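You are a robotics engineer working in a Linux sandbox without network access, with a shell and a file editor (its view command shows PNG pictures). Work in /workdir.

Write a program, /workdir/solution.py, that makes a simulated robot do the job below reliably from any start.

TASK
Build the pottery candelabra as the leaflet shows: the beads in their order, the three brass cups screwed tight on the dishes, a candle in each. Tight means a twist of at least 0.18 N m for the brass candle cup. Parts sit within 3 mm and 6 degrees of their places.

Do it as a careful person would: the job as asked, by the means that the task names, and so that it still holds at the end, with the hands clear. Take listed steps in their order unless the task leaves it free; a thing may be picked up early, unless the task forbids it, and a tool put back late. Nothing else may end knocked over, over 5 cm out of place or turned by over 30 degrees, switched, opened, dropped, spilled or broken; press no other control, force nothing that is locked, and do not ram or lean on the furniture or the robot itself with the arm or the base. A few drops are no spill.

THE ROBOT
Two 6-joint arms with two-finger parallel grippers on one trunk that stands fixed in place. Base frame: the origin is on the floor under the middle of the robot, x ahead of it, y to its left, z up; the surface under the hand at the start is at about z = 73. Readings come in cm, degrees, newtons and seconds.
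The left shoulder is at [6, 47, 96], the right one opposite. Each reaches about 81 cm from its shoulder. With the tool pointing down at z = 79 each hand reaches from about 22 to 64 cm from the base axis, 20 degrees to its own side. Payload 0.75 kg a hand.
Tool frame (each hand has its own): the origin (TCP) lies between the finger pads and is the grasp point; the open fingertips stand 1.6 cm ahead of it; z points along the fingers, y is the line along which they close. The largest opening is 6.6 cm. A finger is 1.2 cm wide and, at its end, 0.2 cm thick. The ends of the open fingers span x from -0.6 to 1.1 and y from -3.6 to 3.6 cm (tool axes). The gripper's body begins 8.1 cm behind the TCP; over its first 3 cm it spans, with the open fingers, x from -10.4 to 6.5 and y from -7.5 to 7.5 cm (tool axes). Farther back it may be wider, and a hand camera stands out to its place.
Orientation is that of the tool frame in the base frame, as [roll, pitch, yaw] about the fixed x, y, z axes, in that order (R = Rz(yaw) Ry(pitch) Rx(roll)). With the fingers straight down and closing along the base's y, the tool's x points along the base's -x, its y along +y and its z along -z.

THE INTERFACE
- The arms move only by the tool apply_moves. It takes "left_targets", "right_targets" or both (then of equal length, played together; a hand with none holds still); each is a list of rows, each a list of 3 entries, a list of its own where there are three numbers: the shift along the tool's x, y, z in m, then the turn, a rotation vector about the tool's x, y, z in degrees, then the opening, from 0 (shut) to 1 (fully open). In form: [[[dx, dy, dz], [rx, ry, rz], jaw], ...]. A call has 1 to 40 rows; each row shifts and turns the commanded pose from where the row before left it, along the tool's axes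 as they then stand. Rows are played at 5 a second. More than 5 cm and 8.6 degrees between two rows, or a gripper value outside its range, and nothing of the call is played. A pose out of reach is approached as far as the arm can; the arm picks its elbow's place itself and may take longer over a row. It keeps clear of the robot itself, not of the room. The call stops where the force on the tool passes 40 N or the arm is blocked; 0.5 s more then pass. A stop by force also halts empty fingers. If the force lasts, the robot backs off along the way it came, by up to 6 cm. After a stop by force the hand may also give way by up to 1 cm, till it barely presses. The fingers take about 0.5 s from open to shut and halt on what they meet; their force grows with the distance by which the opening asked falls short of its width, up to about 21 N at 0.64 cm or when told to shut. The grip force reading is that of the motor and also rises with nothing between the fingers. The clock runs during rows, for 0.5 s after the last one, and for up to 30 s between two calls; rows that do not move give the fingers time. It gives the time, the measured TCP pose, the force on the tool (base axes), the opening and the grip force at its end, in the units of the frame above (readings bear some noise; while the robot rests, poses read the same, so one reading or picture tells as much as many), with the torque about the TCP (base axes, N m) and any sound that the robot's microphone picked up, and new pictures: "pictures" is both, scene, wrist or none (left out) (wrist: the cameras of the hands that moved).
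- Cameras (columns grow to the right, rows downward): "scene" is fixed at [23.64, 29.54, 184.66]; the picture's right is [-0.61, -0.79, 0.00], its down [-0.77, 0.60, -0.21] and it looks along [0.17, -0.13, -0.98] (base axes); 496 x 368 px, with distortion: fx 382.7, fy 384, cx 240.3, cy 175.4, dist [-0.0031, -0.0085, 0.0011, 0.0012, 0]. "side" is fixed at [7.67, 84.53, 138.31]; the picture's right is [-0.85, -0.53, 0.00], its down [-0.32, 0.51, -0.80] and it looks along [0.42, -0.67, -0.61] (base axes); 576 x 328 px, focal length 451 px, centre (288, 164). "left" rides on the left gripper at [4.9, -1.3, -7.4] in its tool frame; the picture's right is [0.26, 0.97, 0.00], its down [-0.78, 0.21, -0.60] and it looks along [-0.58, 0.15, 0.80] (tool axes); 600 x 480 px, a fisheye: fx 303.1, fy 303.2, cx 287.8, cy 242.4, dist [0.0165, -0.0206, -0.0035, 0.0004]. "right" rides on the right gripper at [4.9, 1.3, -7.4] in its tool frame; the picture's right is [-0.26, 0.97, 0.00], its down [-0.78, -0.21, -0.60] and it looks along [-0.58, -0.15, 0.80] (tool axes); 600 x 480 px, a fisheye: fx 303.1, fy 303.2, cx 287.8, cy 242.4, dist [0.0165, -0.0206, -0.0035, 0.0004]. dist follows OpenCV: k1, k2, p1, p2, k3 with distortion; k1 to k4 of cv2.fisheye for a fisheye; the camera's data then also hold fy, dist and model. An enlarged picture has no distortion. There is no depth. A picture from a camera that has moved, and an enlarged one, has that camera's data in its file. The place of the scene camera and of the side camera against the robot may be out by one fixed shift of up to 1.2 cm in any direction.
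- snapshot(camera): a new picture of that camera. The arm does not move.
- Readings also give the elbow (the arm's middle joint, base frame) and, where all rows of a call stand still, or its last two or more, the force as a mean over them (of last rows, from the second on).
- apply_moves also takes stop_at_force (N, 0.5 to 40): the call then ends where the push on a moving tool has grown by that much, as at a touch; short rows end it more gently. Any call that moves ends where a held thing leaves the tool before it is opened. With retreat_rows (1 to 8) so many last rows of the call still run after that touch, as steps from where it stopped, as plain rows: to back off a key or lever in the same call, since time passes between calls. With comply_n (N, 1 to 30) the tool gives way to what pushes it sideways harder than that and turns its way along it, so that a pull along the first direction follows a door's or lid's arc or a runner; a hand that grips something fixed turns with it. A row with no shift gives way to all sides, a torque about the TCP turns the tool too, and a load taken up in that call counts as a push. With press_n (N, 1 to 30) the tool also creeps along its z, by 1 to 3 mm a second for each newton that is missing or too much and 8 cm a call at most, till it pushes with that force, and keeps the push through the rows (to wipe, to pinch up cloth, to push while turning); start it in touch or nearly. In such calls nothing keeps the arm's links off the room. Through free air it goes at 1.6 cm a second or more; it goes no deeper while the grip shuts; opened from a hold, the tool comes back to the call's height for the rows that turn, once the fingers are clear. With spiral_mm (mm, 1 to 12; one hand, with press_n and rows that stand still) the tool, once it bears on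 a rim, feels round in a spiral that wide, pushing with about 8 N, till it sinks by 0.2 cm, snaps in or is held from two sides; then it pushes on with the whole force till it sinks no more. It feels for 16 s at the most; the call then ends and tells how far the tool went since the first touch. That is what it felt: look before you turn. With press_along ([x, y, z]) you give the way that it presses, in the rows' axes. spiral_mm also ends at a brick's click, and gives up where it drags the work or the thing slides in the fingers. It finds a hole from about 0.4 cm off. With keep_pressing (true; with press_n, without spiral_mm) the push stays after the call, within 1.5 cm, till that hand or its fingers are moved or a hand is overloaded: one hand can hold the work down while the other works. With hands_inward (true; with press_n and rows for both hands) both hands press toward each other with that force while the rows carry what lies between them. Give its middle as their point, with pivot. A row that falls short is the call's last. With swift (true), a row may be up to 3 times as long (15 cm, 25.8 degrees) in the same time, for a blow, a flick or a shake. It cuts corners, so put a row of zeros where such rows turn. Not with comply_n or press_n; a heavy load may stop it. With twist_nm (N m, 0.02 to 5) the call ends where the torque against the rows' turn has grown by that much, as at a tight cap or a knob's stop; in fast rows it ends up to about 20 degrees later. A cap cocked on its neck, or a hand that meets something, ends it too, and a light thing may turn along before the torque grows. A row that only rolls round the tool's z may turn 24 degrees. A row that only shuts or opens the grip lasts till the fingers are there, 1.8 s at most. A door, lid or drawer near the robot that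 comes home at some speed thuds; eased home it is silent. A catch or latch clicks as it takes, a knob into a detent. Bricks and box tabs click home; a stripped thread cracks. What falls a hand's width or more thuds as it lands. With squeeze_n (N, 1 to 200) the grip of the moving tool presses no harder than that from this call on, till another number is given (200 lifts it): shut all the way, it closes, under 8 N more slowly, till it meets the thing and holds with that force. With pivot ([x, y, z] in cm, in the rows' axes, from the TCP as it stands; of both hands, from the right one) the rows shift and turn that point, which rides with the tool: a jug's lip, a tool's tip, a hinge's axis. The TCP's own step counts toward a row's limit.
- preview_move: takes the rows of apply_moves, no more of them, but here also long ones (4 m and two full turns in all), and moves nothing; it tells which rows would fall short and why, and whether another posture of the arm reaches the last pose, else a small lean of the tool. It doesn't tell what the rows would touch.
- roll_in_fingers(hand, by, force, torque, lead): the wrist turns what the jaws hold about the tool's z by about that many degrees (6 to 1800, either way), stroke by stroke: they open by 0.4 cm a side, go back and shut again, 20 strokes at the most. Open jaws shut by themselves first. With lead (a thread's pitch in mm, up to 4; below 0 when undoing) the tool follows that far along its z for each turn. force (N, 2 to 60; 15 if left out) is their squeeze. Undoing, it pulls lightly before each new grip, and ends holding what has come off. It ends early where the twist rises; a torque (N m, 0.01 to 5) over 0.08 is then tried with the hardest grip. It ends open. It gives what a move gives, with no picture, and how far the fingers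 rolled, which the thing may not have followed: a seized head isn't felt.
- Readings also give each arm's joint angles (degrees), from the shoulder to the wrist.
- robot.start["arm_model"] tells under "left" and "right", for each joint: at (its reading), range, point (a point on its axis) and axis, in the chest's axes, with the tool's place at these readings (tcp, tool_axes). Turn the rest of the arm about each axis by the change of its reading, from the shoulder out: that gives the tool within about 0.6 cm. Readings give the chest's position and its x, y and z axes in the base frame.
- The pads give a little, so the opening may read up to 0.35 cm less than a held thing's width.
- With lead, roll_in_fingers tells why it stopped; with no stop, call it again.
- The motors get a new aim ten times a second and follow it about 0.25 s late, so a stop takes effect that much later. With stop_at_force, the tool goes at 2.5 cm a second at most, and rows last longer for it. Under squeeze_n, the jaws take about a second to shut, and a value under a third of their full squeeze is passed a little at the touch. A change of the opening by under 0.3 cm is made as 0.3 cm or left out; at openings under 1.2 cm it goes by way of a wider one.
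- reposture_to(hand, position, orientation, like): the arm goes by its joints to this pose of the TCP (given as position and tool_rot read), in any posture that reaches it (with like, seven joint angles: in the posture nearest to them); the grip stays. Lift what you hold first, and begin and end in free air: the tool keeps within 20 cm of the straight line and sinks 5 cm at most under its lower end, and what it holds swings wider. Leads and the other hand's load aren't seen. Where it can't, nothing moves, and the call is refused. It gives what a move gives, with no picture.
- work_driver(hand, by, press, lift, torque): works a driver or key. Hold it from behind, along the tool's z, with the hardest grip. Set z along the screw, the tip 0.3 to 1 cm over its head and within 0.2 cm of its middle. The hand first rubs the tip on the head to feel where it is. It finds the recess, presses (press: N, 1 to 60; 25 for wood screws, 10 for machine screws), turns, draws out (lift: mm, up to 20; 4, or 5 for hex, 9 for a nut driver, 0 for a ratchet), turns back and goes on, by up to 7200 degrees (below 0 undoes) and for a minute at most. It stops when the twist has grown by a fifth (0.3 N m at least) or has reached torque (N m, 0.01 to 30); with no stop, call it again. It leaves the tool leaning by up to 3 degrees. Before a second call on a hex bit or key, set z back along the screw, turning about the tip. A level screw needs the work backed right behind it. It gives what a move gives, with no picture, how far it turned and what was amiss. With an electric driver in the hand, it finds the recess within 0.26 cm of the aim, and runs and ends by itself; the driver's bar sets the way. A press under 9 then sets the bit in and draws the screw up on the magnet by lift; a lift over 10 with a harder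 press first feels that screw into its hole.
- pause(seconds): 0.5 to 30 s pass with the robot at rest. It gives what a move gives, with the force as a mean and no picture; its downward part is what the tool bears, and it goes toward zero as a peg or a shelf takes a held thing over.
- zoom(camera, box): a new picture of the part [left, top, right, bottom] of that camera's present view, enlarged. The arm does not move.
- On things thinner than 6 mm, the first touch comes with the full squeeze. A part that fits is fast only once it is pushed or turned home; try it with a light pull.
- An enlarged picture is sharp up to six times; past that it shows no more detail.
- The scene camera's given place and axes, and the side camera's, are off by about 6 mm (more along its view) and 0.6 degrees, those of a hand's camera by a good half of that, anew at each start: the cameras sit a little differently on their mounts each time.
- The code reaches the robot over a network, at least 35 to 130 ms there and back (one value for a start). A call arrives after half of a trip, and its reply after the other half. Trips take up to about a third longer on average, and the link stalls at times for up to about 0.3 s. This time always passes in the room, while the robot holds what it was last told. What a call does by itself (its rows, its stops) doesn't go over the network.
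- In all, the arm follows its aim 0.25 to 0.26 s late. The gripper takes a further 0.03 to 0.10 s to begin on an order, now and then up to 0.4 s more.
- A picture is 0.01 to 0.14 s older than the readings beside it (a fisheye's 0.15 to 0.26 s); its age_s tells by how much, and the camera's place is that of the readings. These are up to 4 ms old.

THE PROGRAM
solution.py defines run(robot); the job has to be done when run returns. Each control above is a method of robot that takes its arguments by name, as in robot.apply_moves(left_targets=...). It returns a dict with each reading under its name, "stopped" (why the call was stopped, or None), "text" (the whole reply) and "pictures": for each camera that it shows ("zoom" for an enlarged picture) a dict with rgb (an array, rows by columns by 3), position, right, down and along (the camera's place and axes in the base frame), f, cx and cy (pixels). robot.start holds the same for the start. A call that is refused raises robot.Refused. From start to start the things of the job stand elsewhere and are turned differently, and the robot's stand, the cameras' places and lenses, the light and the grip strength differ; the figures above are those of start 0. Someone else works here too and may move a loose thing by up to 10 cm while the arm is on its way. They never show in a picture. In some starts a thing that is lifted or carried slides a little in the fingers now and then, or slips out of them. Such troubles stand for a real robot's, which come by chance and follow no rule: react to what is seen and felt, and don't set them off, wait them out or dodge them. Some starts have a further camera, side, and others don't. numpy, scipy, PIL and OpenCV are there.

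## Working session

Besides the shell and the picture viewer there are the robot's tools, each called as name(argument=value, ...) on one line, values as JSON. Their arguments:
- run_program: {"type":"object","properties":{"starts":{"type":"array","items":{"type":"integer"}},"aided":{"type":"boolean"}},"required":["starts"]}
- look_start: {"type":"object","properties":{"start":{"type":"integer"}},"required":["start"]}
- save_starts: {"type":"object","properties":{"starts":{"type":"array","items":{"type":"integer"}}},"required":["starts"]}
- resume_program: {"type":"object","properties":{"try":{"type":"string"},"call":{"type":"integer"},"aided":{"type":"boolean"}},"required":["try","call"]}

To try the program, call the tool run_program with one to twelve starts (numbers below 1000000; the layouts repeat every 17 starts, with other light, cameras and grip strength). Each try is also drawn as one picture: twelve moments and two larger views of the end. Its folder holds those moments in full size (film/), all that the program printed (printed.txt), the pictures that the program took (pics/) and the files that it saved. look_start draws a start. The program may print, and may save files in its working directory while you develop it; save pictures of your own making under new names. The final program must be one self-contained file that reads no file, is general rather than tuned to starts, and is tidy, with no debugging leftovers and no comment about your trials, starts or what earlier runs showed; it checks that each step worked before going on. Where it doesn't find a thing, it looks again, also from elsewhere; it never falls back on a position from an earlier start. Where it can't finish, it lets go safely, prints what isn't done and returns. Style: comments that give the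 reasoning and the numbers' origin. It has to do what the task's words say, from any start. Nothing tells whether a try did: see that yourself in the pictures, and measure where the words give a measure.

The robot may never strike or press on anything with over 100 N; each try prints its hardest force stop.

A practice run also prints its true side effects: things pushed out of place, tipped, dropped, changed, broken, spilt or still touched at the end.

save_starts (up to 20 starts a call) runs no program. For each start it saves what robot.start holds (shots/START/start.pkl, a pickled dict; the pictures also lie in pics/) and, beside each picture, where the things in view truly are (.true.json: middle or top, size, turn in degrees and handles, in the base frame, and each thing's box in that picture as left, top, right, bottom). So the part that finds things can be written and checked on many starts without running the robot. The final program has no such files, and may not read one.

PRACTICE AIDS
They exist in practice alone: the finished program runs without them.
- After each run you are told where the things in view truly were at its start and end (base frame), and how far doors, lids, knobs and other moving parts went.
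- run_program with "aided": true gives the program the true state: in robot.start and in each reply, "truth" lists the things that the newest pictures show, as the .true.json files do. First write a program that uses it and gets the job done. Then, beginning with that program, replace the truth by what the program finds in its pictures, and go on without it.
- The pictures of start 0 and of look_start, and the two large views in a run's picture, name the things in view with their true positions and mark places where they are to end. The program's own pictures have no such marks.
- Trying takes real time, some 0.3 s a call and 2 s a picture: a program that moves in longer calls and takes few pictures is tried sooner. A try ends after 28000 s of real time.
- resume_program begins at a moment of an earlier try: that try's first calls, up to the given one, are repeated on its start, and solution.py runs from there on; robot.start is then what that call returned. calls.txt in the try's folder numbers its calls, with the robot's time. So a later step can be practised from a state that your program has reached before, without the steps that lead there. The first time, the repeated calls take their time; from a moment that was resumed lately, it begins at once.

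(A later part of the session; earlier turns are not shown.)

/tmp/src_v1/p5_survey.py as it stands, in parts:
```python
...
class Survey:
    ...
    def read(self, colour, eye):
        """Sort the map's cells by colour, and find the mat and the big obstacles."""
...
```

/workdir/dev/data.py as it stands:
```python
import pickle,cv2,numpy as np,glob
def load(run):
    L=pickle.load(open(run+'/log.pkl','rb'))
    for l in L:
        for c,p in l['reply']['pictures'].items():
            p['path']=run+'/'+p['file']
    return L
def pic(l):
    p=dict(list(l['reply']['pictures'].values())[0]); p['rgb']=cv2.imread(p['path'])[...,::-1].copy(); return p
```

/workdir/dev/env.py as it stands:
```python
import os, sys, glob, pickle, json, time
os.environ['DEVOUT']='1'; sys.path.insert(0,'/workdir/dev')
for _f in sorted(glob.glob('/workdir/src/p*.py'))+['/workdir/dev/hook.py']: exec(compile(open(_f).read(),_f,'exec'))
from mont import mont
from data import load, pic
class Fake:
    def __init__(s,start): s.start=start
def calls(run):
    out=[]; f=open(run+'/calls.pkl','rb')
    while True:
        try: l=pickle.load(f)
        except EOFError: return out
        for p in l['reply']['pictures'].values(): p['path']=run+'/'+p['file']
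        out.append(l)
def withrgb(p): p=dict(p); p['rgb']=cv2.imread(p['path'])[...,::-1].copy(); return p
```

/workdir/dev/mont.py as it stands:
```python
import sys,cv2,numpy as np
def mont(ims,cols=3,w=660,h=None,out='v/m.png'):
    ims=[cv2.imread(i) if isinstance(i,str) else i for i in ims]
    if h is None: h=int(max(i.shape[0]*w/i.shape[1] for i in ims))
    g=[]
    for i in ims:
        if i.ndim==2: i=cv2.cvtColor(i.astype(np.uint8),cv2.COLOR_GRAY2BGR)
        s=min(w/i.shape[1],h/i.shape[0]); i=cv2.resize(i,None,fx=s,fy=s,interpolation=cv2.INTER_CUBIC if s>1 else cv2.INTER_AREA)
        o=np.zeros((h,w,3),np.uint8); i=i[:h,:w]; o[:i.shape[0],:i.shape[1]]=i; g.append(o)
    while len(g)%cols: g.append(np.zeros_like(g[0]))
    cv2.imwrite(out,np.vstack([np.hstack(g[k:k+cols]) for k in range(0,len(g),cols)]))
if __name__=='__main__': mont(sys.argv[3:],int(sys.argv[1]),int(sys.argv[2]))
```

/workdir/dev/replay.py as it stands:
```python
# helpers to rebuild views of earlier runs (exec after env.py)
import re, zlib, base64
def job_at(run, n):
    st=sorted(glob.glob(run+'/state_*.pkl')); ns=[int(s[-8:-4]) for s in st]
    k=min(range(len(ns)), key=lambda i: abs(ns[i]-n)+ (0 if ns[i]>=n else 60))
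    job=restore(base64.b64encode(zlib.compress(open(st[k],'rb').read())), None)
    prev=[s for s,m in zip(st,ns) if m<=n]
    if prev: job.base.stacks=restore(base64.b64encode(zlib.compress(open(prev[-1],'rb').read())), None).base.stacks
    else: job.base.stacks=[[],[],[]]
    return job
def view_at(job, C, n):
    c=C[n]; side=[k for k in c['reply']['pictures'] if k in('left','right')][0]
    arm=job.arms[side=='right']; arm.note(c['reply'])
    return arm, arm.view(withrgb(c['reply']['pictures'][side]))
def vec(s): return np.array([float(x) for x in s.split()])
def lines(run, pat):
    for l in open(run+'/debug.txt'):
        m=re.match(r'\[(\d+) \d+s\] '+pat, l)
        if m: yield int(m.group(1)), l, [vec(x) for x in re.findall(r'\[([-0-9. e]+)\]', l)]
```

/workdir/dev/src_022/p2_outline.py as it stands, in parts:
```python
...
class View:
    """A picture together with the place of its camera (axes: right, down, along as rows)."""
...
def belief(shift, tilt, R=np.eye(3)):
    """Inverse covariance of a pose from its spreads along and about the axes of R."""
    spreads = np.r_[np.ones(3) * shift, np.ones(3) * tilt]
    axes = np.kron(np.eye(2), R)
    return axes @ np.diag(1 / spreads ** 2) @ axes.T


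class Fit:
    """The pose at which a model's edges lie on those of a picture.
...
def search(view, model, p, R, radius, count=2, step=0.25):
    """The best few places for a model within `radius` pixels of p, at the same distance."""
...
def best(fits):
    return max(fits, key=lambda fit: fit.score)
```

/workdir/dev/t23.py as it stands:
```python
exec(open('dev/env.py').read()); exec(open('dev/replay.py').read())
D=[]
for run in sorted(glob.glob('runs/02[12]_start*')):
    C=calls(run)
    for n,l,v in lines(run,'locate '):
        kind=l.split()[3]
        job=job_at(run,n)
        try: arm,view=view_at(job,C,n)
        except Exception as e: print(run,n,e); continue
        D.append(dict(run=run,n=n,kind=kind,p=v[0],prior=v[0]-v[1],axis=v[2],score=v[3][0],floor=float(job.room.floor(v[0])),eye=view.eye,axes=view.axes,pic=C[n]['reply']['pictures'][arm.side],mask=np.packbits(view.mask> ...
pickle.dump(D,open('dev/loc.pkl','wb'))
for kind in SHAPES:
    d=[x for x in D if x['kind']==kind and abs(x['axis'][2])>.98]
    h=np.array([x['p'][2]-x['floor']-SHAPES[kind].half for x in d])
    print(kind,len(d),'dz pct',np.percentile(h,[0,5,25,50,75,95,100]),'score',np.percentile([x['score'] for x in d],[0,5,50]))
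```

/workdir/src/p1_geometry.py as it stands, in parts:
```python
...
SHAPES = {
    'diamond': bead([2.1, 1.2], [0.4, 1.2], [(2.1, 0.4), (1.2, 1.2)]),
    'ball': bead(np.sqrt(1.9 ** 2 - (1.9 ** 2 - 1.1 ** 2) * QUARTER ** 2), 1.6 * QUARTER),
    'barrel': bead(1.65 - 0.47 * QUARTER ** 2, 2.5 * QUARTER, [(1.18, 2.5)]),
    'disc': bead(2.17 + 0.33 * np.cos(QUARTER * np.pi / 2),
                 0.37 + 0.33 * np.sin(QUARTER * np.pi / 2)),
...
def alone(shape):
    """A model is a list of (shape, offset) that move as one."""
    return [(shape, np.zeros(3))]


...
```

```bash
cd /workdir && f(){ grep -v "    thread" runs/024_start$1/debug.txt | awk -F'[][ ]' -v a=$2 -v b=$3 '$2>=a && $2<=b' | cut -c1-${4:-190}; }; f 218 441 484; f 218 524 548;  f 218 653 670 330; echo; f 207 131 146 400;  f 207 183 215 200| grep -v follow
```

```text
[441 755s]   follow left 8 miss [ 0.   -0.33 -0.06 -0.01 -0.04 -0.36] xyz [-0.04  0.04 -0.34] F [0.1, -0.1, -1.3] 
[441 755s] sight left score 0.71 len 234 doubt 0.21 [ 0.05 -0.08 -0.11 -0.08 -0.09 -0.01]
[441 755s] top cup 0.81 len 33 [0.12 0.01 0.12] tilt 1.1
[441 755s] checkpoint
[441 755s] ===== put a cup on rod 2
[441 755s] grasp right cup [ 58.95 -37.29  74.68] cost 26.8 lean 40 [ 24.88  56.34  67.65 -44.01  67.26 116.33]
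[442 758s]   follow left 5 miss [-0.01 -0.31  0.85 -0.05 -0.48 -0.23] xyz [ 0.08 -0.12  0.17] F [0.2, 1.1, -1.6] touch
[444 763s]   follow left 16 miss [ 0.07  0.05  0.14 -0.04  0.07 -0.19] xyz [ 0.03 -0.07  0.1 ] F [0.7, -1.8, 0.7] 
[446 769s]   follow right 23 miss [ 0.28  0.17 -0.31 -0.22  0.08 -0.09] xyz [-0.06 -0.25 -0.03] F [-4.1, -1.6, 1.0] 
[446 769s] locate cup 0.73 len 27 [ 59.36 -40.02  74.19] [ 0.41 -2.73 -0.49] axis [0.99 0.14 0.  ] [0.73 0.72 0.7  0.59 0.53 0.53]
[446 769s] grasp right cup [ 59.36 -40.02  74.19] cost 53.3 lean 90 [ 6.87 52.33 66.19  1.69 61.27 -2.01]
[447 774s]   follow right 15 miss [-0.07  0.43 -0.18  0.29  0.15  0.12] xyz [ 0.06 -0.03  0.32] F [-0.7, 0.0, -1.6] 
[447 774s] locate cup 0.61 len 33 [ 59.16 -37.41  74.43] [-0.2   2.61  0.24] axis [ 0.   -0.01  1.  ] [0.61 0.5  0.49 0.49 0.49 0.48]
[447 774s] grasp right cup [ 59.16 -37.41  74.43] cost 27.6 lean 40 [ 23.89  49.09  83.64 -53.82  48.78 111.29]
[448 778s]   follow right 13 miss [-0.04 -0.24  0.12  0.07 -0.03 -0.46] xyz [ 0.01  0.02 -0.14] F [4.6, 1.9, -1.5] 
[448 778s] locate cup 0.61 len 30 [ 59.56 -38.59  74.57] [ 0.4  -1.18  0.14] axis [-0.01  0.04  1.  ] [0.61 0.61 0.58 0.56 0.53 0.5 ]
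[448 778s] grasp right cup [ 59.56 -38.59  74.57] cost 26.1 lean 40 [ 23.48  50.19  82.51 -56.33  51.15 112.82]
[449 781s]   follow right 5 miss [ 0.06 -0.07 -0.16 -0.35  0.08  0.03] xyz [-0.16 -0.06 -0.2 ] F [-2.4, -2.5, 0.6] 
[449 781s] near 0.33 [ 0.07  0.1  -0.05]
[449 781s] TROUBLE the cup is no longer where it was
[450 786s]   follow right 22 miss [-0.23 -0.01  0.67  0.25 -0.52  0.29] xyz [-0.01  0.1   0.35] F [0.3, 2.3, 1.2] 
[460 787s] base in map 0.78 0
[460 787s] survey [33.5  11.1  74.98] ['cup 59 -38 0.83', 'candle 56 -12 0.81', 'candle 68 2 0.79', 'candle 69 36 0.75']
[460 787s] grasp right cup [ 59.35 -38.46  74.69] cost 35.3 lean 40 [ 23.53  56.69  66.91 -43.91  67.52 116.  ]
[461 795s]   follow right 12 miss [-0.06 -0.27  0.46 -0.05 -0.35 -0.29] xyz [-0.05  0.07 -0.03] F [-2.9, -5.8, -0.8] 
[461 795s] sight right score 0.72 len 301 doubt 1.52 [-0.02  0.09  0.01  0.4   0.42  0.06]
[461 795s] offset [ 2.79 -1.16  0.  ] base [34.86 11.25 75.72] [ 0.06 -2.36  1.35]
[461 795s] grasp right cup [ 59.35 -38.46  74.69] cost 34.1 lean 40 [ 23.5   52.57  75.77 -48.7   58.38 113.54]
[462 802s]   follow right 19 miss [ 0.07  0.27 -0.77  0.03  0.66  0.08] xyz [-0.14 -0.07 -0.15] F [-0.2, 0.0, 1.2] 
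[462 802s] locate cup 0.67 len 33 [ 59.57 -39.66  74.3 ] [ 0.22 -1.2  -0.39] axis [-0.97 -0.25 -0.05] [0.67 0.63 0.6  0.58 0.53 0.5 ]
[462 802s] grasp right cup [ 59.57 -39.66  74.3 ] cost 47.0 lean 64 [  14.21   41.04   98.85  -59.83   19.37 -130.64]
[463 811s]   follow right 36 miss [-0.03  0.2   0.19  0.44 -0.02  0.37] xyz [0.2  0.03 0.31] F [4.2, 1.4, -1.2] 
[463 811s] locate cup 0.71 len 33 [ 59.15 -37.88  74.27] [-0.41  1.78 -0.02] axis [-0.08  0.01  1.  ] [0.71 0.54 0.48 0.47 0.45 0.45]
[463 811s] grasp right cup [ 59.15 -37.88  74.27] cost 37.3 lean 40 [ 24.51  59.98  61.68 -43.23  72.78 125.06]
[465 821s]   follow right 39 miss [ 0.07  0.02 -0.36 -0.72 -0.06 -0.16] xyz [-0.29 -0.02 -0.27] F [-4.3, -3.1, 0.4] 
[465 821s] locate cup 0.65 len 20 [ 59.14 -39.98  74.28] [-0.02 -2.1   0.01] axis [-1.   -0.03 -0.01] [0.65 0.64 0.57 0.57 0.52 0.45]
[465 821s] grasp right cup [ 59.14 -39.98  74.28] cost 39.9 lean 50 [ 18.81  43.09 103.4  -96.56  30.06 -84.64]
[466 830s]   follow right 37 miss [-0.19 -0.12  0.74 -0.37 -0.43  0.72] xyz [0.33 0.18 0.28] F [2.0, 1.0, -3.1] 
[466 830s] locate cup 0.63 len 33 [ 59.19 -37.86  74.49] [0.06 2.12 0.21] axis [ 0.03 -0.    1.  ] [0.63 0.52 0.52 0.51 0.5  0.49]
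[466 830s] grasp right cup [ 59.19 -37.86  74.49] cost 37.1 lean 40 [ 23.99  57.5   65.32 -42.62  68.81 113.84]
[467 840s]   follow right 36 miss [ 0.15 -0.01 -0.58  0.3   0.22 -0.92] xyz [-0.1  -0.28 -0.22] F [-3.5, -2.2, 1.2] 
[467 840s] locate cup 0.72 len 33 [ 59.23 -39.71  74.34] [ 0.03 -1.85 -0.14] axis [-1.   -0.1  -0.01] [0.72 0.63 0.6  0.57 0.54 0.5 ]
[468 842s]   follow right 5 miss [-0.15 -0.07  0.27  0.09 -0.13  0.19] xyz [0.07 0.15 0.08] F [-4.4, -1.5, 1.4] 
[468 842s] near 0.64 [ 0.01  0.12 -0.06]
[469 844s]   follow right 3 miss [ 0.09  0.15  0.2  -0.11 -0.12 -0.01] xyz [ 0.11 -0.03  0.21] F [4.9, 2.2, -1.8] 
[470 844s]   follow right 1 miss [-0.    0.12 -0.17  0.12  0.15 -0.01] xyz [ 0.01 -0.01  0.04] F [4.5, 1.7, -2.8] 
[470 844s] settle 0.10
[471 845s]   follow right 1 miss [ 0.03 -0.07  0.01 -0.03  0.12 -0.01] xyz [ 0.02 -0.01 -0.07] F [1.1, 0.2, 0.9] 
[471 845s] settle 0.03
[472 846s]   follow right 1 miss [-0.73  0.49  0.26 -0.07 -1.07 -0.08] xyz [-0.1   0.58  0.64] F [-10.2, 0.8, 11.3] touch
[472 846s] at grasp [-0.04 -0.09  0.87]
[472 846s] TROUBLE the hand does not get to the cup
[473 851s]   follow right 24 miss [ 0.07 -0.11  0.29  0.34 -0.26  0.05] xyz [0.16 0.01 0.1 ] F [0.9, 2.0, 0.0] 
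[483 852s] base in map 0.78 0
[483 852s] survey [33.5  11.1  74.98] ['cup 59 -40 0.82', 'candle 56 -14 0.81', 'candle 68 0 0.80', 'candle 69 34 0.75']
[484 860s]   follow left 10 miss [ 0.13  0.12 -0.22  0.07  0.15  0.42] xyz [ 0.08  0.12 -0.01] F [-2.3, 2.9, 0.2] 
[484 860s] sight left score 0.70 len 205 doubt 1.53 [-1.11  2.5   0.7   0.01 -2.59  1.28]
[484 860s] offset [ 2.67 -2.4   0.  ] base [35.05 11.18 75.66] [-0.   -2.58  1.28]
[524 957s]   follow right 16 miss [ 0.11  0.1  -0.44  0.08  0.5  -0.26] xyz [-0.06 -0.08 -0.17] F [-2.3, 0.3, -0.9] 
[524 957s] look around ['cup 42 -76 0.45', 'candle 69 -81 0.42', 'dish 56 -78 0.41', 'cup 60 -36 0.40']
[524 957s] grasp right cup [ 59.21 -37.16  74.09] cost 42.9 lean 40 [  -3.94   57.6    66.33   44.02   67.26 -116.24]
[525 966s]   follow right 18 miss [-0.02  0.    0.21  0.07 -0.29  0.34] xyz [0.   0.01 0.1 ] F [-4.8, 0.0, 0.2] 
[525 966s] locate cup 0.24 len 31 [ 58.15 -34.29  74.52] [-1.05  2.87  0.43] axis [0.01 0.03 1.  ] [0.24 0.23 0.22 0.22 0.22 0.21]
[525 966s] TROUBLE the cup is not where it was seen
[526 971s]   follow right 19 miss [-0.   -0.26  0.7  -0.19 -0.48 -0.03] xyz [-0.04  0.16  0.24] F [0.1, 2.1, 0.9] 
[536 972s] base in map 0.78 0
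[536 972s] survey [33.5  11.1  74.98] ['cup 59 -42 0.83', 'candle 56 -15 0.81', 'candle 68 -1 0.79', 'candle 69 33 0.75']
[536 972s] grasp right cup [ 59.43 -41.63  74.35] cost 36.3 lean 40 [ 20.27  56.52  68.04 -44.17  66.87 116.78]
[537 980s]   follow right 12 miss [ 0.06  0.21 -0.64  0.24  0.43  0.3 ] xyz [ 0.09 -0.13 -0.13] F [-3.4, -5.6, -0.8] 
[537 980s] sight right score 0.72 len 327 doubt 1.53 [-1.46  4.3   0.77 -0.15 -2.48  1.29]
[537 980s] offset [ 2.75 -4.13  0.  ] base [34.8  11.15 75.67] [-0.31 -2.45  1.24]
[537 980s] grasp right cup [ 59.43 -41.63  74.35] cost 34.7 lean 40 [ 18.69  46.04  91.06 -61.78  40.52 111.09]
[538 986s]   follow right 17 miss [-0.11  0.03  0.39 -0.14 -0.22 -0.52] xyz [0.14 0.13 0.21] F [2.9, 1.7, -1.3] 
[538 986s] locate cup 0.60 len 27 [ 60.02 -38.89  74.3 ] [ 0.59  2.73 -0.05] axis [ 0.73  0.68 -0.01] [0.6  0.59 0.59 0.53 0.52 0.48]
[538 986s] grasp right cup [ 60.02 -38.89  74.3 ] cost 63.6 lean 75 [ 15.06  62.42  47.85 -17.37  79.39 -21.97]
[539 991s]   follow right 16 miss [-0.03 -0.34  0.21 -0.2  -0.44  0.35] xyz [-0.16  0.05 -0.23] F [-7.1, -1.6, 0.3] 
[539 991s] locate cup 0.55 len 34 [ 59.26 -37.73  74.45] [-0.76  1.17  0.15] axis [-0.    0.03  1.  ] [0.55 0.53 0.51 0.49 0.48 0.48]
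[539 991s] grasp right cup [ 59.26 -37.73  74.45] cost 52.3 lean 30 [ 13.06  40.08  98.17 -33.22  15.09  42.84]
[540 995s]   follow right 11 miss [ 0.04  0.31 -0.1   0.3   0.36 -0.4 ] xyz [0.12 0.01 0.28] F [4.0, 0.9, -1.0] 
[540 995s] locate cup 0.69 len 30 [ 59.09 -37.7   74.98] [-0.17  0.02  0.53] axis [0.04 0.03 1.  ] [0.69 0.58 0.56 0.54 0.53 0.51]
[540 995s] grasp right cup [ 59.09 -37.7   74.98] cost 50.8 lean 30 [10.45 39.15 97.37 -4.78 16.15  4.49]
[541 998s]   follow right 5 miss [-0.09 -0.21 -0.08  0.35  0.08 -0.33] xyz [-0.1   0.03 -0.22] F [-3.4, 1.3, 1.3] 
[541 998s] near 0.70 [-0.08  0.12  0.28]
[542 999s]   follow right 1 miss [ 0.07 -0.04 -0.14 -0.18  0.17  0.06] xyz [-0.05 -0.05 -0.08] F [-2.6, -1.3, 1.1] 
[542 999s] settle 0.10
[543 1000s]   follow right 1 miss [ 0.02  0.12 -0.07 -0.14 -0.01  0.2 ] xyz [-0.01 -0.    0.08] F [-3.9, -0.2, 1.5] 
[543 1000s] settle 0.02
[544 1000s]   follow right 1 miss [-0.03 -0.08  0.23  0.08 -0.23  0.17] xyz [0.06 0.03 0.01] F [-3.2, -0.1, 1.5] touch
[544 1000s] at grasp [ 0.06 -0.01 -0.02]
[545 1002s]   follow right 0 miss [ 0.04 -0.21  0.35 -0.79 -0.12  0.8 ] xyz [ 0.12  0.06 -0.03] F [-3.8, -0.4, 1.2] touch
[545 1002s] gap 2.74 24.4
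[546 1004s]   follow right 5 miss [-0.03 -0.11  0.26 -0.12 -0.2   0.46] xyz [0.07 0.05 0.01] F [2.2, 0.4, -2.3] 
[546 1004s] in hand cup 0.77 [ 0.12 -0.01  1.04] [ 0.01 -0.01 -0.04] turn [-0.46 -3.11  0.25] gap 2.74
[546 1004s] mount cost 1017.4 lean 26 [ 68.22  48.61  51.92 -15.79  55.41  29.9 ]
[546 1004s] set down right cup [27.    0.   74.48] [ 0. -0.  1.] cost 9.4
[547 1010s]   follow right 24 miss [-0.01  0.08 -0.04  0.02  0.03 -0.37] xyz [0.   0.   0.05] F [1.0, -0.6, 1.7] 
[547 1010s] in hand cup 0.84 [ 0.13 -0.    1.03] [ 0.01 -0.   -0.02] turn [-0.09 -0.32  0.05] gap 2.74
[548 1012s]   follow right 6 miss [ 0.03  0.26  0.64 -0.08 -0.87  0.17] xyz [0.06 0.2  0.56] F [-1.9, -6.1, 8.5] touch
[653 1193s]   follow right 8 miss [ 0.14 -0.    0.22 -0.45 -0.11  0.47] xyz [ 0.1  -0.01  0.12] F [3.0, 3.9, -1.0] 
[653 1193s] sight right score 0.84 len 21 doubt 0.36 [-0.06 -0.04 -0.07 -0.11  0.07  0.06]
[653 1193s] top candle 0.71 len 24 [ 0.06 -0.06  0.12] tilt 0.3
[653 1193s] checkpoint
[653 1193s] ===== put a candle on rod 2
[653 1193s] TROUBLE no hand can get at one
[654 1198s]   follow right 13 miss [ 0.04 -0.32  0.63  0.21 -0.73 -0.07] xyz [0.1  0.02 0.18] F [1.1, 2.7, 1.6] 
[664 1199s] base in map 0.76 0
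[664 1199s] survey [33.1  11.1  74.98] ['candle 67 -0 0.80']
[664 1199s] TROUBLE no hand can get at one

[131 229s]   follow left 17 miss [ 0.19  0.09 -0.4  -0.41  0.36  0.39] xyz [-0.01  0.15 -0.12] F [-4.0, 2.1, 1.0] 
[131 229s] locate ball 0.77 len 23 [64.82 12.23 74.94] [ 0.75  0.95 -0.55] axis [0. 0. 1.] [0.77 0.58 0.57 0.56 0.54 0.53]
[131 229s] TROUBLE no hand can get at one
[132 234s]   follow left 17 miss [-0.12  0.02  0.49  0.31 -0.54 -0.46] xyz [ 0.05 -0.    0.27] F [-0.4, -1.6, 0.8] 
[142 235s] base in map 0.72 174
[142 235s] survey [35.1  11.1  74.98] ['dish 69 38 0.92', 'dish 50 -25 0.88', 'dish 60 -44 0.85', 'candle 64 24 0.85', 'cup 56 -34 0.84', 'candle 59 17 0.84', 'ball 65 12 0.83', 'disc 67 30 0.82', 'candle 57 -8 0.79', 'disc 59 -14 0.79', 'cup 42 -23 0.79', 'disc 43 -43 0.78', 'barrel 44 35 0.72', 'cup 58 28 0.60']
[142 235s] grasp left ball [64.82 12.23 75.49] cost 3.7 lean 35 [ 32.65  62.05  51.53 -12.82  32.67  20.77]
[143 244s]   follow left 9 miss [-0.19 -0.    0.04 -0.09  0.03  0.53] xyz [-0.12 -0.13  0.02] F [-2.5, 1.9, 0.5] 
[143 244s] sight left score 0.75 len 183 doubt 1.52 [-0.01 -0.07  0.01 -0.    0.24 -0.25]
[143 244s] offset [-1.03  1.74  0.  ] base [34.45 12.03 75.16] [-0.06 -2.35 -6.04]
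[143 244s] grasp left ball [64.82 12.23 75.49] cost 2.5 lean 35 [ 32.65  62.05  51.53 -12.82  32.67  20.77]
[144 248s]   follow left 10 miss [ 0.29 -0.24  0.66 -0.21 -0.73 -0.44] xyz [0.22 0.26 0.03] F [-3.7, 2.5, 0.4] 
[144 248s] locate ball 0.81 len 23 [64.87 12.25 74.9 ] [ 0.05  0.02 -0.59] axis [ 0. -0.  1.] [0.81 0.54 0.54 0.52 0.52 0.5 ]
[144 248s] TROUBLE no hand can get at one
[145 254s]   follow left 17 miss [-0.27  0.58 -1.05  0.09  0.74 -0.16] xyz [-0.14  0.22 -0.27] F [0.7, -2.3, 0.8] 
[183 305s] locate ball 0.81 len 23 [64.89 12.23 74.9 ] [ 0.03 -0.03 -0.59] axis [ 0.   -0.01  1.  ] [0.81 0.61 0.56 0.53 0.52 0.52]
[183 305s] TROUBLE no hand can get at one
[194 310s] base in map 0.72 174
[194 310s] survey [35.1  11.1  74.98] ['dish 69 38 0.91', 'dish 50 -25 0.88', 'candle 64 24 0.85', 'dish 60 -44 0.85', 'candle 59 17 0.84', 'cup 57 -34 0.84', 'ball 65 12 0.83', 'disc 67 30 0.82', 'cu
[194 310s] grasp left candle [59.41 16.57 77.3 ] cost 16.5 lean 30 [ 36.7   50.44  65.19 -30.01  47.01  64.41]
[195 320s] sight left score 0.74 len 182 doubt 1.52 [-0.01  0.04  0.03 -0.07 -0.08 -0.04]
[195 320s] offset [-0.96  1.74  0.  ] base [34.45 12.1  75.19] [-0.04 -2.52 -6.04]
[195 320s] grasp left candle [59.41 16.57 77.3 ] cost 15.0 lean 15 [30.59 54.13 53.69 -3.33 57.48 12.34]
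[196 323s] locate candle 0.95 len 24 [59.26 16.39 77.09] [-0.16 -0.18 -0.21] axis [-0.    0.01  1.  ] [0.95 0.95 0.39 0.38 0.37 0.36]
[196 323s] grasp left candle [59.26 16.39 77.09] cost 15.2 lean 15 [30.73 53.85 54.72 -3.13 56.38 12.26]
[197 326s] near 0.90 [ 0.01  0.02 -0.16]
[200 328s] settle 0.17
[201 329s] settle 0.09
[202 330s] at grasp [ 0.07  0.02 -0.02]
[203 331s] gap 1.85 33.5
[204 333s] in hand candle 0.81 [ 0.94 -0.02  2.86] [ 0.1  -0.02  0.05] turn [-0.32  0.52  0.1 ] gap 1.85
[204 333s] set down left candle [48.  24.  77.3] [0. 0. 1.] cost 1.4
[205 335s] in hand candle 0.78 [ 0.93 -0.02  2.93] [-0.   -0.02  0.06] turn [-0.01  0.21  0.01] gap 1.85
[209 342s] grasp left ball [64.74 12.04 75.49] cost -1.8 lean 30 [ 29.03  65.6   42.29   8.58  42.96 -16.5 ]
[210 345s] locate ball 0.83 len 22 [64.83 12.15 74.85] [ 0.09  0.11 -0.64] axis [-0.   -0.01  1.  ] [0.83 0.65 0.64 0.61 0.56 0.53]
[210 345s] grasp left ball [64.83 12.15 74.85] cost -0.7 lean 40 [ 24.22  65.52  47.71  36.43  38.92 -59.72]
[211 348s] near 0.85 [-0.04 -0.09  0.03]
[214 350s] settle 0.18
[215 351s] settle 0.19
```

```bash
cd /workdir && R=runs/024_start218; ls $R/ov_044* $R/ov_046* $R/ov_047* $R/ov_066*; python dev/mont.py 2 800 $(ls $R/ov_*survey.jpg | sed -n '3p;6p') runs/024_start207/ov_0142_survey.jpg  runs/024_start207/ov_0194_survey.jpg 2>&1 | tail -1; ls runs/024_start207/*survey*
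```

```text
runs/024_start218/ov_0441_base.jpg
runs/024_start218/ov_0441_top.jpg
runs/024_start218/ov_0446_locate.jpg
runs/024_start218/ov_0447_locate.jpg
runs/024_start218/ov_0448_locate.jpg
runs/024_start218/ov_0449_near.jpg
runs/024_start218/ov_0460_survey.jpg
runs/024_start218/ov_0461_base.jpg
runs/024_start218/ov_0462_locate.jpg
runs/024_start218/ov_0463_locate.jpg
runs/024_start218/ov_0465_locate.jpg
runs/024_start218/ov_0466_locate.jpg
runs/024_start218/ov_0467_locate.jpg
runs/024_start218/ov_0468_near.jpg
runs/024_start218/ov_0664_survey.jpg
runs/024_start207/ov_0011_survey.jpg
runs/024_start207/ov_0043_survey.jpg
runs/024_start207/ov_0142_survey.jpg
runs/024_start207/ov_0155_survey.jpg
runs/024_start207/ov_0168_survey.jpg
runs/024_start207/ov_0181_survey.jpg
runs/024_start207/ov_0194_survey.jpgls: cannot access 'runs/024_start218/ov_047*': No such file or directory
```

```bash
cd /workdir && R=runs/024_start218; python dev/mont.py 3 600 $R/ov_0446_locate.jpg $R/ov_0447_locate.jpg $R/ov_0448_locate.jpg $R/im_0463_right.png $R/ov_0467_locate.jpg $R/ov_0468_near.jpg $R/ov_0460_survey.jpg $R/ov_0664_survey.jpg runs/024_start207/ov_0131_locate.jpg
```

```text
(no output)
```

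View /workdir/v/m.png

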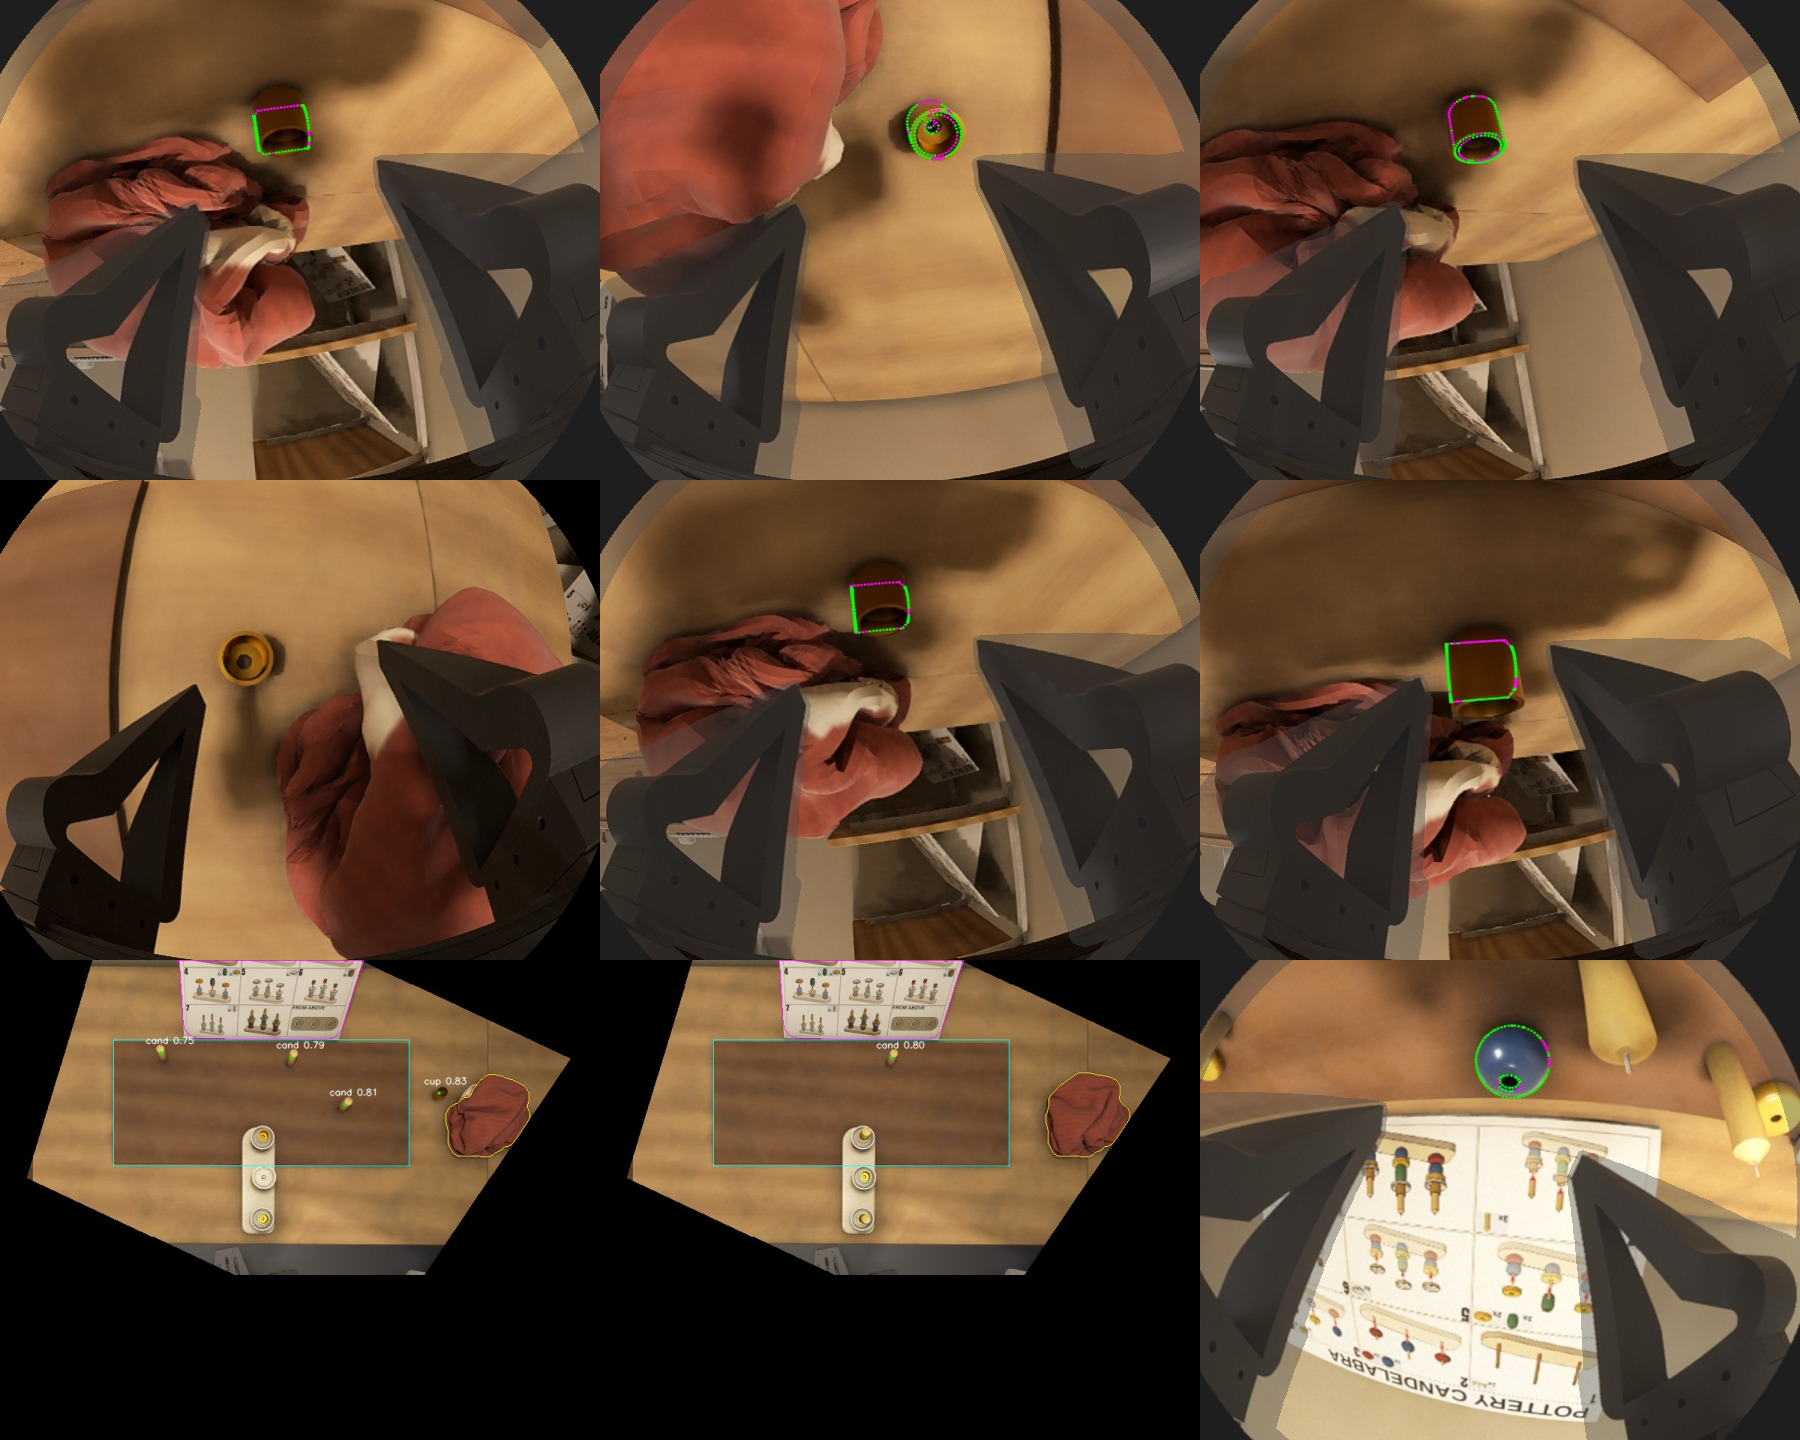

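```bash
cd /workdir && sed -i "s/runs\/02\[12\]_start\*/runs\/02[124]_start*/; s/    C=calls(run)$/    if not glob.glob(run+'\/state*'): continue\n    C=calls(run)/" dev/t23.py && sed -i "s/D.append(dict(run=run,/D.append(dict(side=arm.side,q=arm.q,run=run,/" dev/t23.py && python dev/t23.py && cat > dev/t30.py <<'E'
exec(open('dev/env.py').read())
D=pickle.load(open('dev/loc.pkl','rb'))
def mkview(d):
    v=View(withrgb(d['pic']),d['eye'],d['axes']); v.mask=np.unpackbits(d['mask']).reshape(v.mask.shape); return v
for d in D:
    if d['run'].endswith('218') and d['kind']=='cup':
        v=mkview(d); model=alone(SHAPES['cup']); fits=[]
        for up in (-1,-.5,0,.5,1,1.5):
            p=np.r_[d['prior'][:2],d['floor']+1.48+up]
            for place in search(v,model,p,np.eye(3),80):
                ray=place-v.eye; q=v.eye+ray*np.clip((p-v.eye)[2]/ray[2],.8,1.2)
                fits.append(Fit(v,model,(q,np.eye(3)),belief([2,2,.3],4),(8,5,3,2,1.5,1.5),(p,np.eye(3))))
        f=best(fits); print(d['n'],d['side'],'was %.2f'%d['score'],d['p'],'now %.2f'%f.score,f.p,f.R[:,2],d['q'])
import collections
for run in sorted(set(d['run'] for d in D)):
    for side in ('left','right'):
        e=[d['p'][2]-d['floor']-SHAPES[d['kind']].half for d in D if d['run']==run and d['side']==side and abs(d['axis'][2])>.99]
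        if e: print(run[5:],side,len(e),'mean %.2f sd %.2f min %.2f max %.2f'%(np.mean(e),np.std(e),min(e),max(e)))
E
python dev/t30.py; grep -h "offset" runs/024_start218/debug.txt | head -3;  grep -h "camera" runs/024_start218/debug.txt runs/024_start207/debug.txt
```

```text
diamond 35 dz pct [-0.54 -0.35 -0.2  -0.09 -0.04  0.14  0.97] score [0.7  0.73 0.83]
ball 63 dz pct [-0.66 -0.6  -0.36 -0.22 -0.09  0.15  0.24] score [0.7  0.73 0.82]
barrel 16 dz pct [-0.13 -0.12 -0.    0.06  0.14  0.22  0.25] score [0.74 0.75 0.8 ]
disc 53 dz pct [-0.59 -0.36 -0.26 -0.15  0.02  0.27  0.63] score [0.56 0.7  0.83]
dish 51 dz pct [-0.73 -0.37 -0.24 -0.11  0.09  0.46  0.96] score [0.5  0.62 0.7 ]
cup 108 dz pct [-0.82 -0.44 -0.05  0.12  0.24  0.49  1.17] score [0.24 0.6  0.77]
candle 55 dz pct [-0.24 -0.15 -0.    0.15  0.3   0.41  0.6 ] score [0.68 0.72 0.84]
312 left was 0.89 [58.92 39.52 75.79] now 0.90 [58.93 39.56 75.89] [-0.02 -0.01  1.  ] [ 8.5  45.16 61.14 -0.32 73.75  0.26]
372 left was 0.76 [50.16 -8.35 75.84] now 0.76 [50.14 -8.33 75.87] [-0.02  0.02  1.  ] [51.63 47.81 68.91  0.78 23.37 -0.6 ]
385 left was 0.90 [51.32 27.02 75.81] now 0.91 [51.32 27.08 75.83] [-0.03  0.01  1.  ] [23.85 35.01 79.58  0.46 64.66 -0.15]
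446 right was 0.73 [ 59.36 -40.02  74.19] now 0.76 [ 58.94 -37.84  75.18] [-0.01  0.03  1.  ] [ 28.04  49.09  67.45 -41.04  74.77 113.3 ]
447 right was 0.61 [ 59.16 -37.41  74.43] now 0.87 [ 58.78 -37.48  75.67] [-0.02 -0.01  1.  ] [ 6.8  44.38 64.43  1.28 70.58 -1.97]
448 right was 0.61 [ 59.56 -38.59  74.57] now 0.78 [ 58.89 -37.74  75.23] [-0.02  0.03  1.  ] [ 27.57  39.58  86.89 -49.03  54.99 107.64]
462 right was 0.67 [ 59.57 -39.66  74.3 ] now 0.80 [ 58.85 -37.78  75.23] [-0.01  0.03  1.  ] [ 27.05  43.87  78.09 -45.05  64.59 110.08]
463 right was 0.71 [ 59.15 -37.88  74.27] now 0.92 [ 58.8  -37.71  75.58] [-0.04  0.02  1.  ] [  16.23   28.02  105.25  -48.21   24.19 -142.4 ]
465 right was 0.65 [ 59.14 -39.98  74.28] now 0.75 [ 58.96 -37.8   75.23] [0.   0.03 1.  ] [ 27.84  53.68  60.47 -40.21  80.68 122.12]
466 right was 0.63 [ 59.19 -37.86  74.49] now 0.88 [ 58.77 -37.77  75.59] [-0.02  0.02  1.  ] [ 22.67  30.52 110.7  -85.43  32.55 -94.44]
467 right was 0.72 [ 59.23 -39.71  74.34] now 0.79 [ 58.91 -37.75  75.25] [0.   0.03 1.  ] [ 27.18  50.66  65.02 -40.39  76.32 111.72]
495 right was 0.69 [ 26.86 -57.88  74.6 ] now 0.34 [ 27.09 -54.15  75.94] [0.1  0.01 0.99] [-22.72  24.54 113.39  -1.13  77.78 -24.64]
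525 right was 0.24 [ 58.15 -34.29  74.52] now 0.24 [ 58.12 -32.69  73.65] [0.   0.01 1.  ] [  -7.39   50.38   66.     41.21   74.97 -113.56]
538 right was 0.60 [ 60.02 -38.89  74.3 ] now 0.77 [ 58.63 -37.6   75.48] [ 0.01 -0.    1.  ] [ 22.42  35.12  95.53 -55.06  46.12 106.08]
539 right was 0.55 [ 59.26 -37.73  74.45] now 0.85 [ 59.09 -37.6   75.61] [-0.08  0.04  1.  ] [ 16.49  58.59  40.7  -16.63  90.84 -24.26]
540 right was 0.69 [ 59.09 -37.7   74.98] now 0.82 [ 58.84 -37.71  75.21] [-0.03  0.02  1.  ] [ 13.96  26.84 104.52 -24.85  20.9   34.85]
554 left was 0.90 [27.12 -0.04 74.98] now 0.90 [27.03 -0.07 75.08] [-0.03 -0.    1.  ] [65.96 39.72 72.67 -0.23 67.78 60.03]
022_start0 left 16 mean 0.04 sd 0.12 min -0.24 max 0.16
022_start0 right 9 mean -0.05 sd 0.16 min -0.35 max 0.25
022_start1 left 9 mean 0.12 sd 0.16 min -0.22 max 0.34
022_start1 right 8 mean -0.21 sd 0.13 min -0.39 max -0.00
022_start26 left 12 mean -0.17 sd 0.26 min -0.66 max 0.20
022_start26 right 6 mean -0.11 sd 0.23 min -0.44 max 0.20
022_start3 left 15 mean -0.20 sd 0.28 min -0.80 max 0.18
022_start3 right 7 mean -0.07 sd 0.18 min -0.26 max 0.21
022_start4 left 17 mean -0.17 sd 0.16 min -0.49 max 0.10
022_start4 right 9 mean -0.15 sd 0.12 min -0.31 max 0.12
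022_start5 left 15 mean 0.11 sd 0.29 min -0.82 max 0.41
022_start5 right 7 mean -0.11 sd 0.17 min -0.29 max 0.17
022_start6 left 14 mean 0.15 sd 0.28 min -0.54 max 0.57
022_start6 right 6 mean 0.05 sd 0.17 min -0.16 max 0.40
022_start7 left 9 mean -0.00 sd 0.32 min -0.78 max 0.31
022_start7 right 12 mean -0.03 sd 0.17 min -0.29 max 0.24
024_start206 left 8 mean -0.20 sd 0.18 min -0.47 max 0.07
024_start206 right 11 mean -0.12 sd 0.19 min -0.34 max 0.20
024_start207 left 18 mean -0.41 sd 0.23 min -0.73 max -0.01
024_start207 right 8 mean -0.24 sd 0.07 min -0.34 max -0.11
024_start213 left 11 mean 0.05 sd 0.12 min -0.13 max 0.21
024_start213 right 6 mean 0.01 sd 0.14 min -0.16 max 0.24
024_start214 left 7 mean 0.29 sd 0.13 min 0.08 max 0.45
024_start214 right 9 mean 0.11 sd 0.17 min -0.16 max 0.35
024_start215 left 8 mean 0.19 sd 0.13 min -0.07 max 0.35
024_start215 right 10 mean 0.11 sd 0.38 min -0.11 max 1.17
024_start216 left 9 mean -0.21 sd 0.14 min -0.34 max 0.04
024_start216 right 9 mean -0.03 sd 0.20 min -0.35 max 0.29
024_start217 left 10 mean 0.01 sd 0.08 min -0.17 max 0.15
024_start217 right 11 mean -0.17 sd 0.12 min -0.36 max 0.01
024_start218 left 13 mean 0.29 sd 0.12 min 0.15 max 0.50
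024_start218 right 11 mean 0.32 sd 0.41 min -0.21 max 0.97
024_start219 left 7 mean -0.14 sd 0.14 min -0.36 max 0.04
024_start219 right 12 mean -0.11 sd 0.15 min -0.37 max 0.14
024_start220 left 13 mean -0.03 sd 0.17 min -0.31 max 0.35
024_start220 right 11 mean 0.34 sd 0.21 min -0.05 max 0.76
[16 29s] offset [ 1.46 -0.26  0.  ] base [41.26 14.49 75.53] [-0.   -1.17  0.12]
[46 84s] offset [2.03 0.05 0.  ] base [35.13 11.14 75.63] [-0.2  -3.03  1.77]
[461 795s] offset [ 2.79 -1.16  0.  ] base [34.86 11.25 75.72] [ 0.06 -2.36  1.35]
[12 14s] camera left [-0.3   0.01  0.35] [-0.11  0.02  0.18] [np.float64(0.98), np.float64(0.97)]
[19 36s] camera right [-0.17  0.06  0.49] [-0.03  0.01 -0.  ] [np.float64(0.98), np.float64(0.96)]
[12 15s] camera left [ 0.55 -0.39 -0.32] [-0.02  0.01  0.13] [np.float64(0.97), np.float64(0.98)]
[19 37s] camera right [0.13 0.09 0.19] [ 0.07 -0.01 -0.16] [np.float64(0.99), np.float64(0.98)]
```

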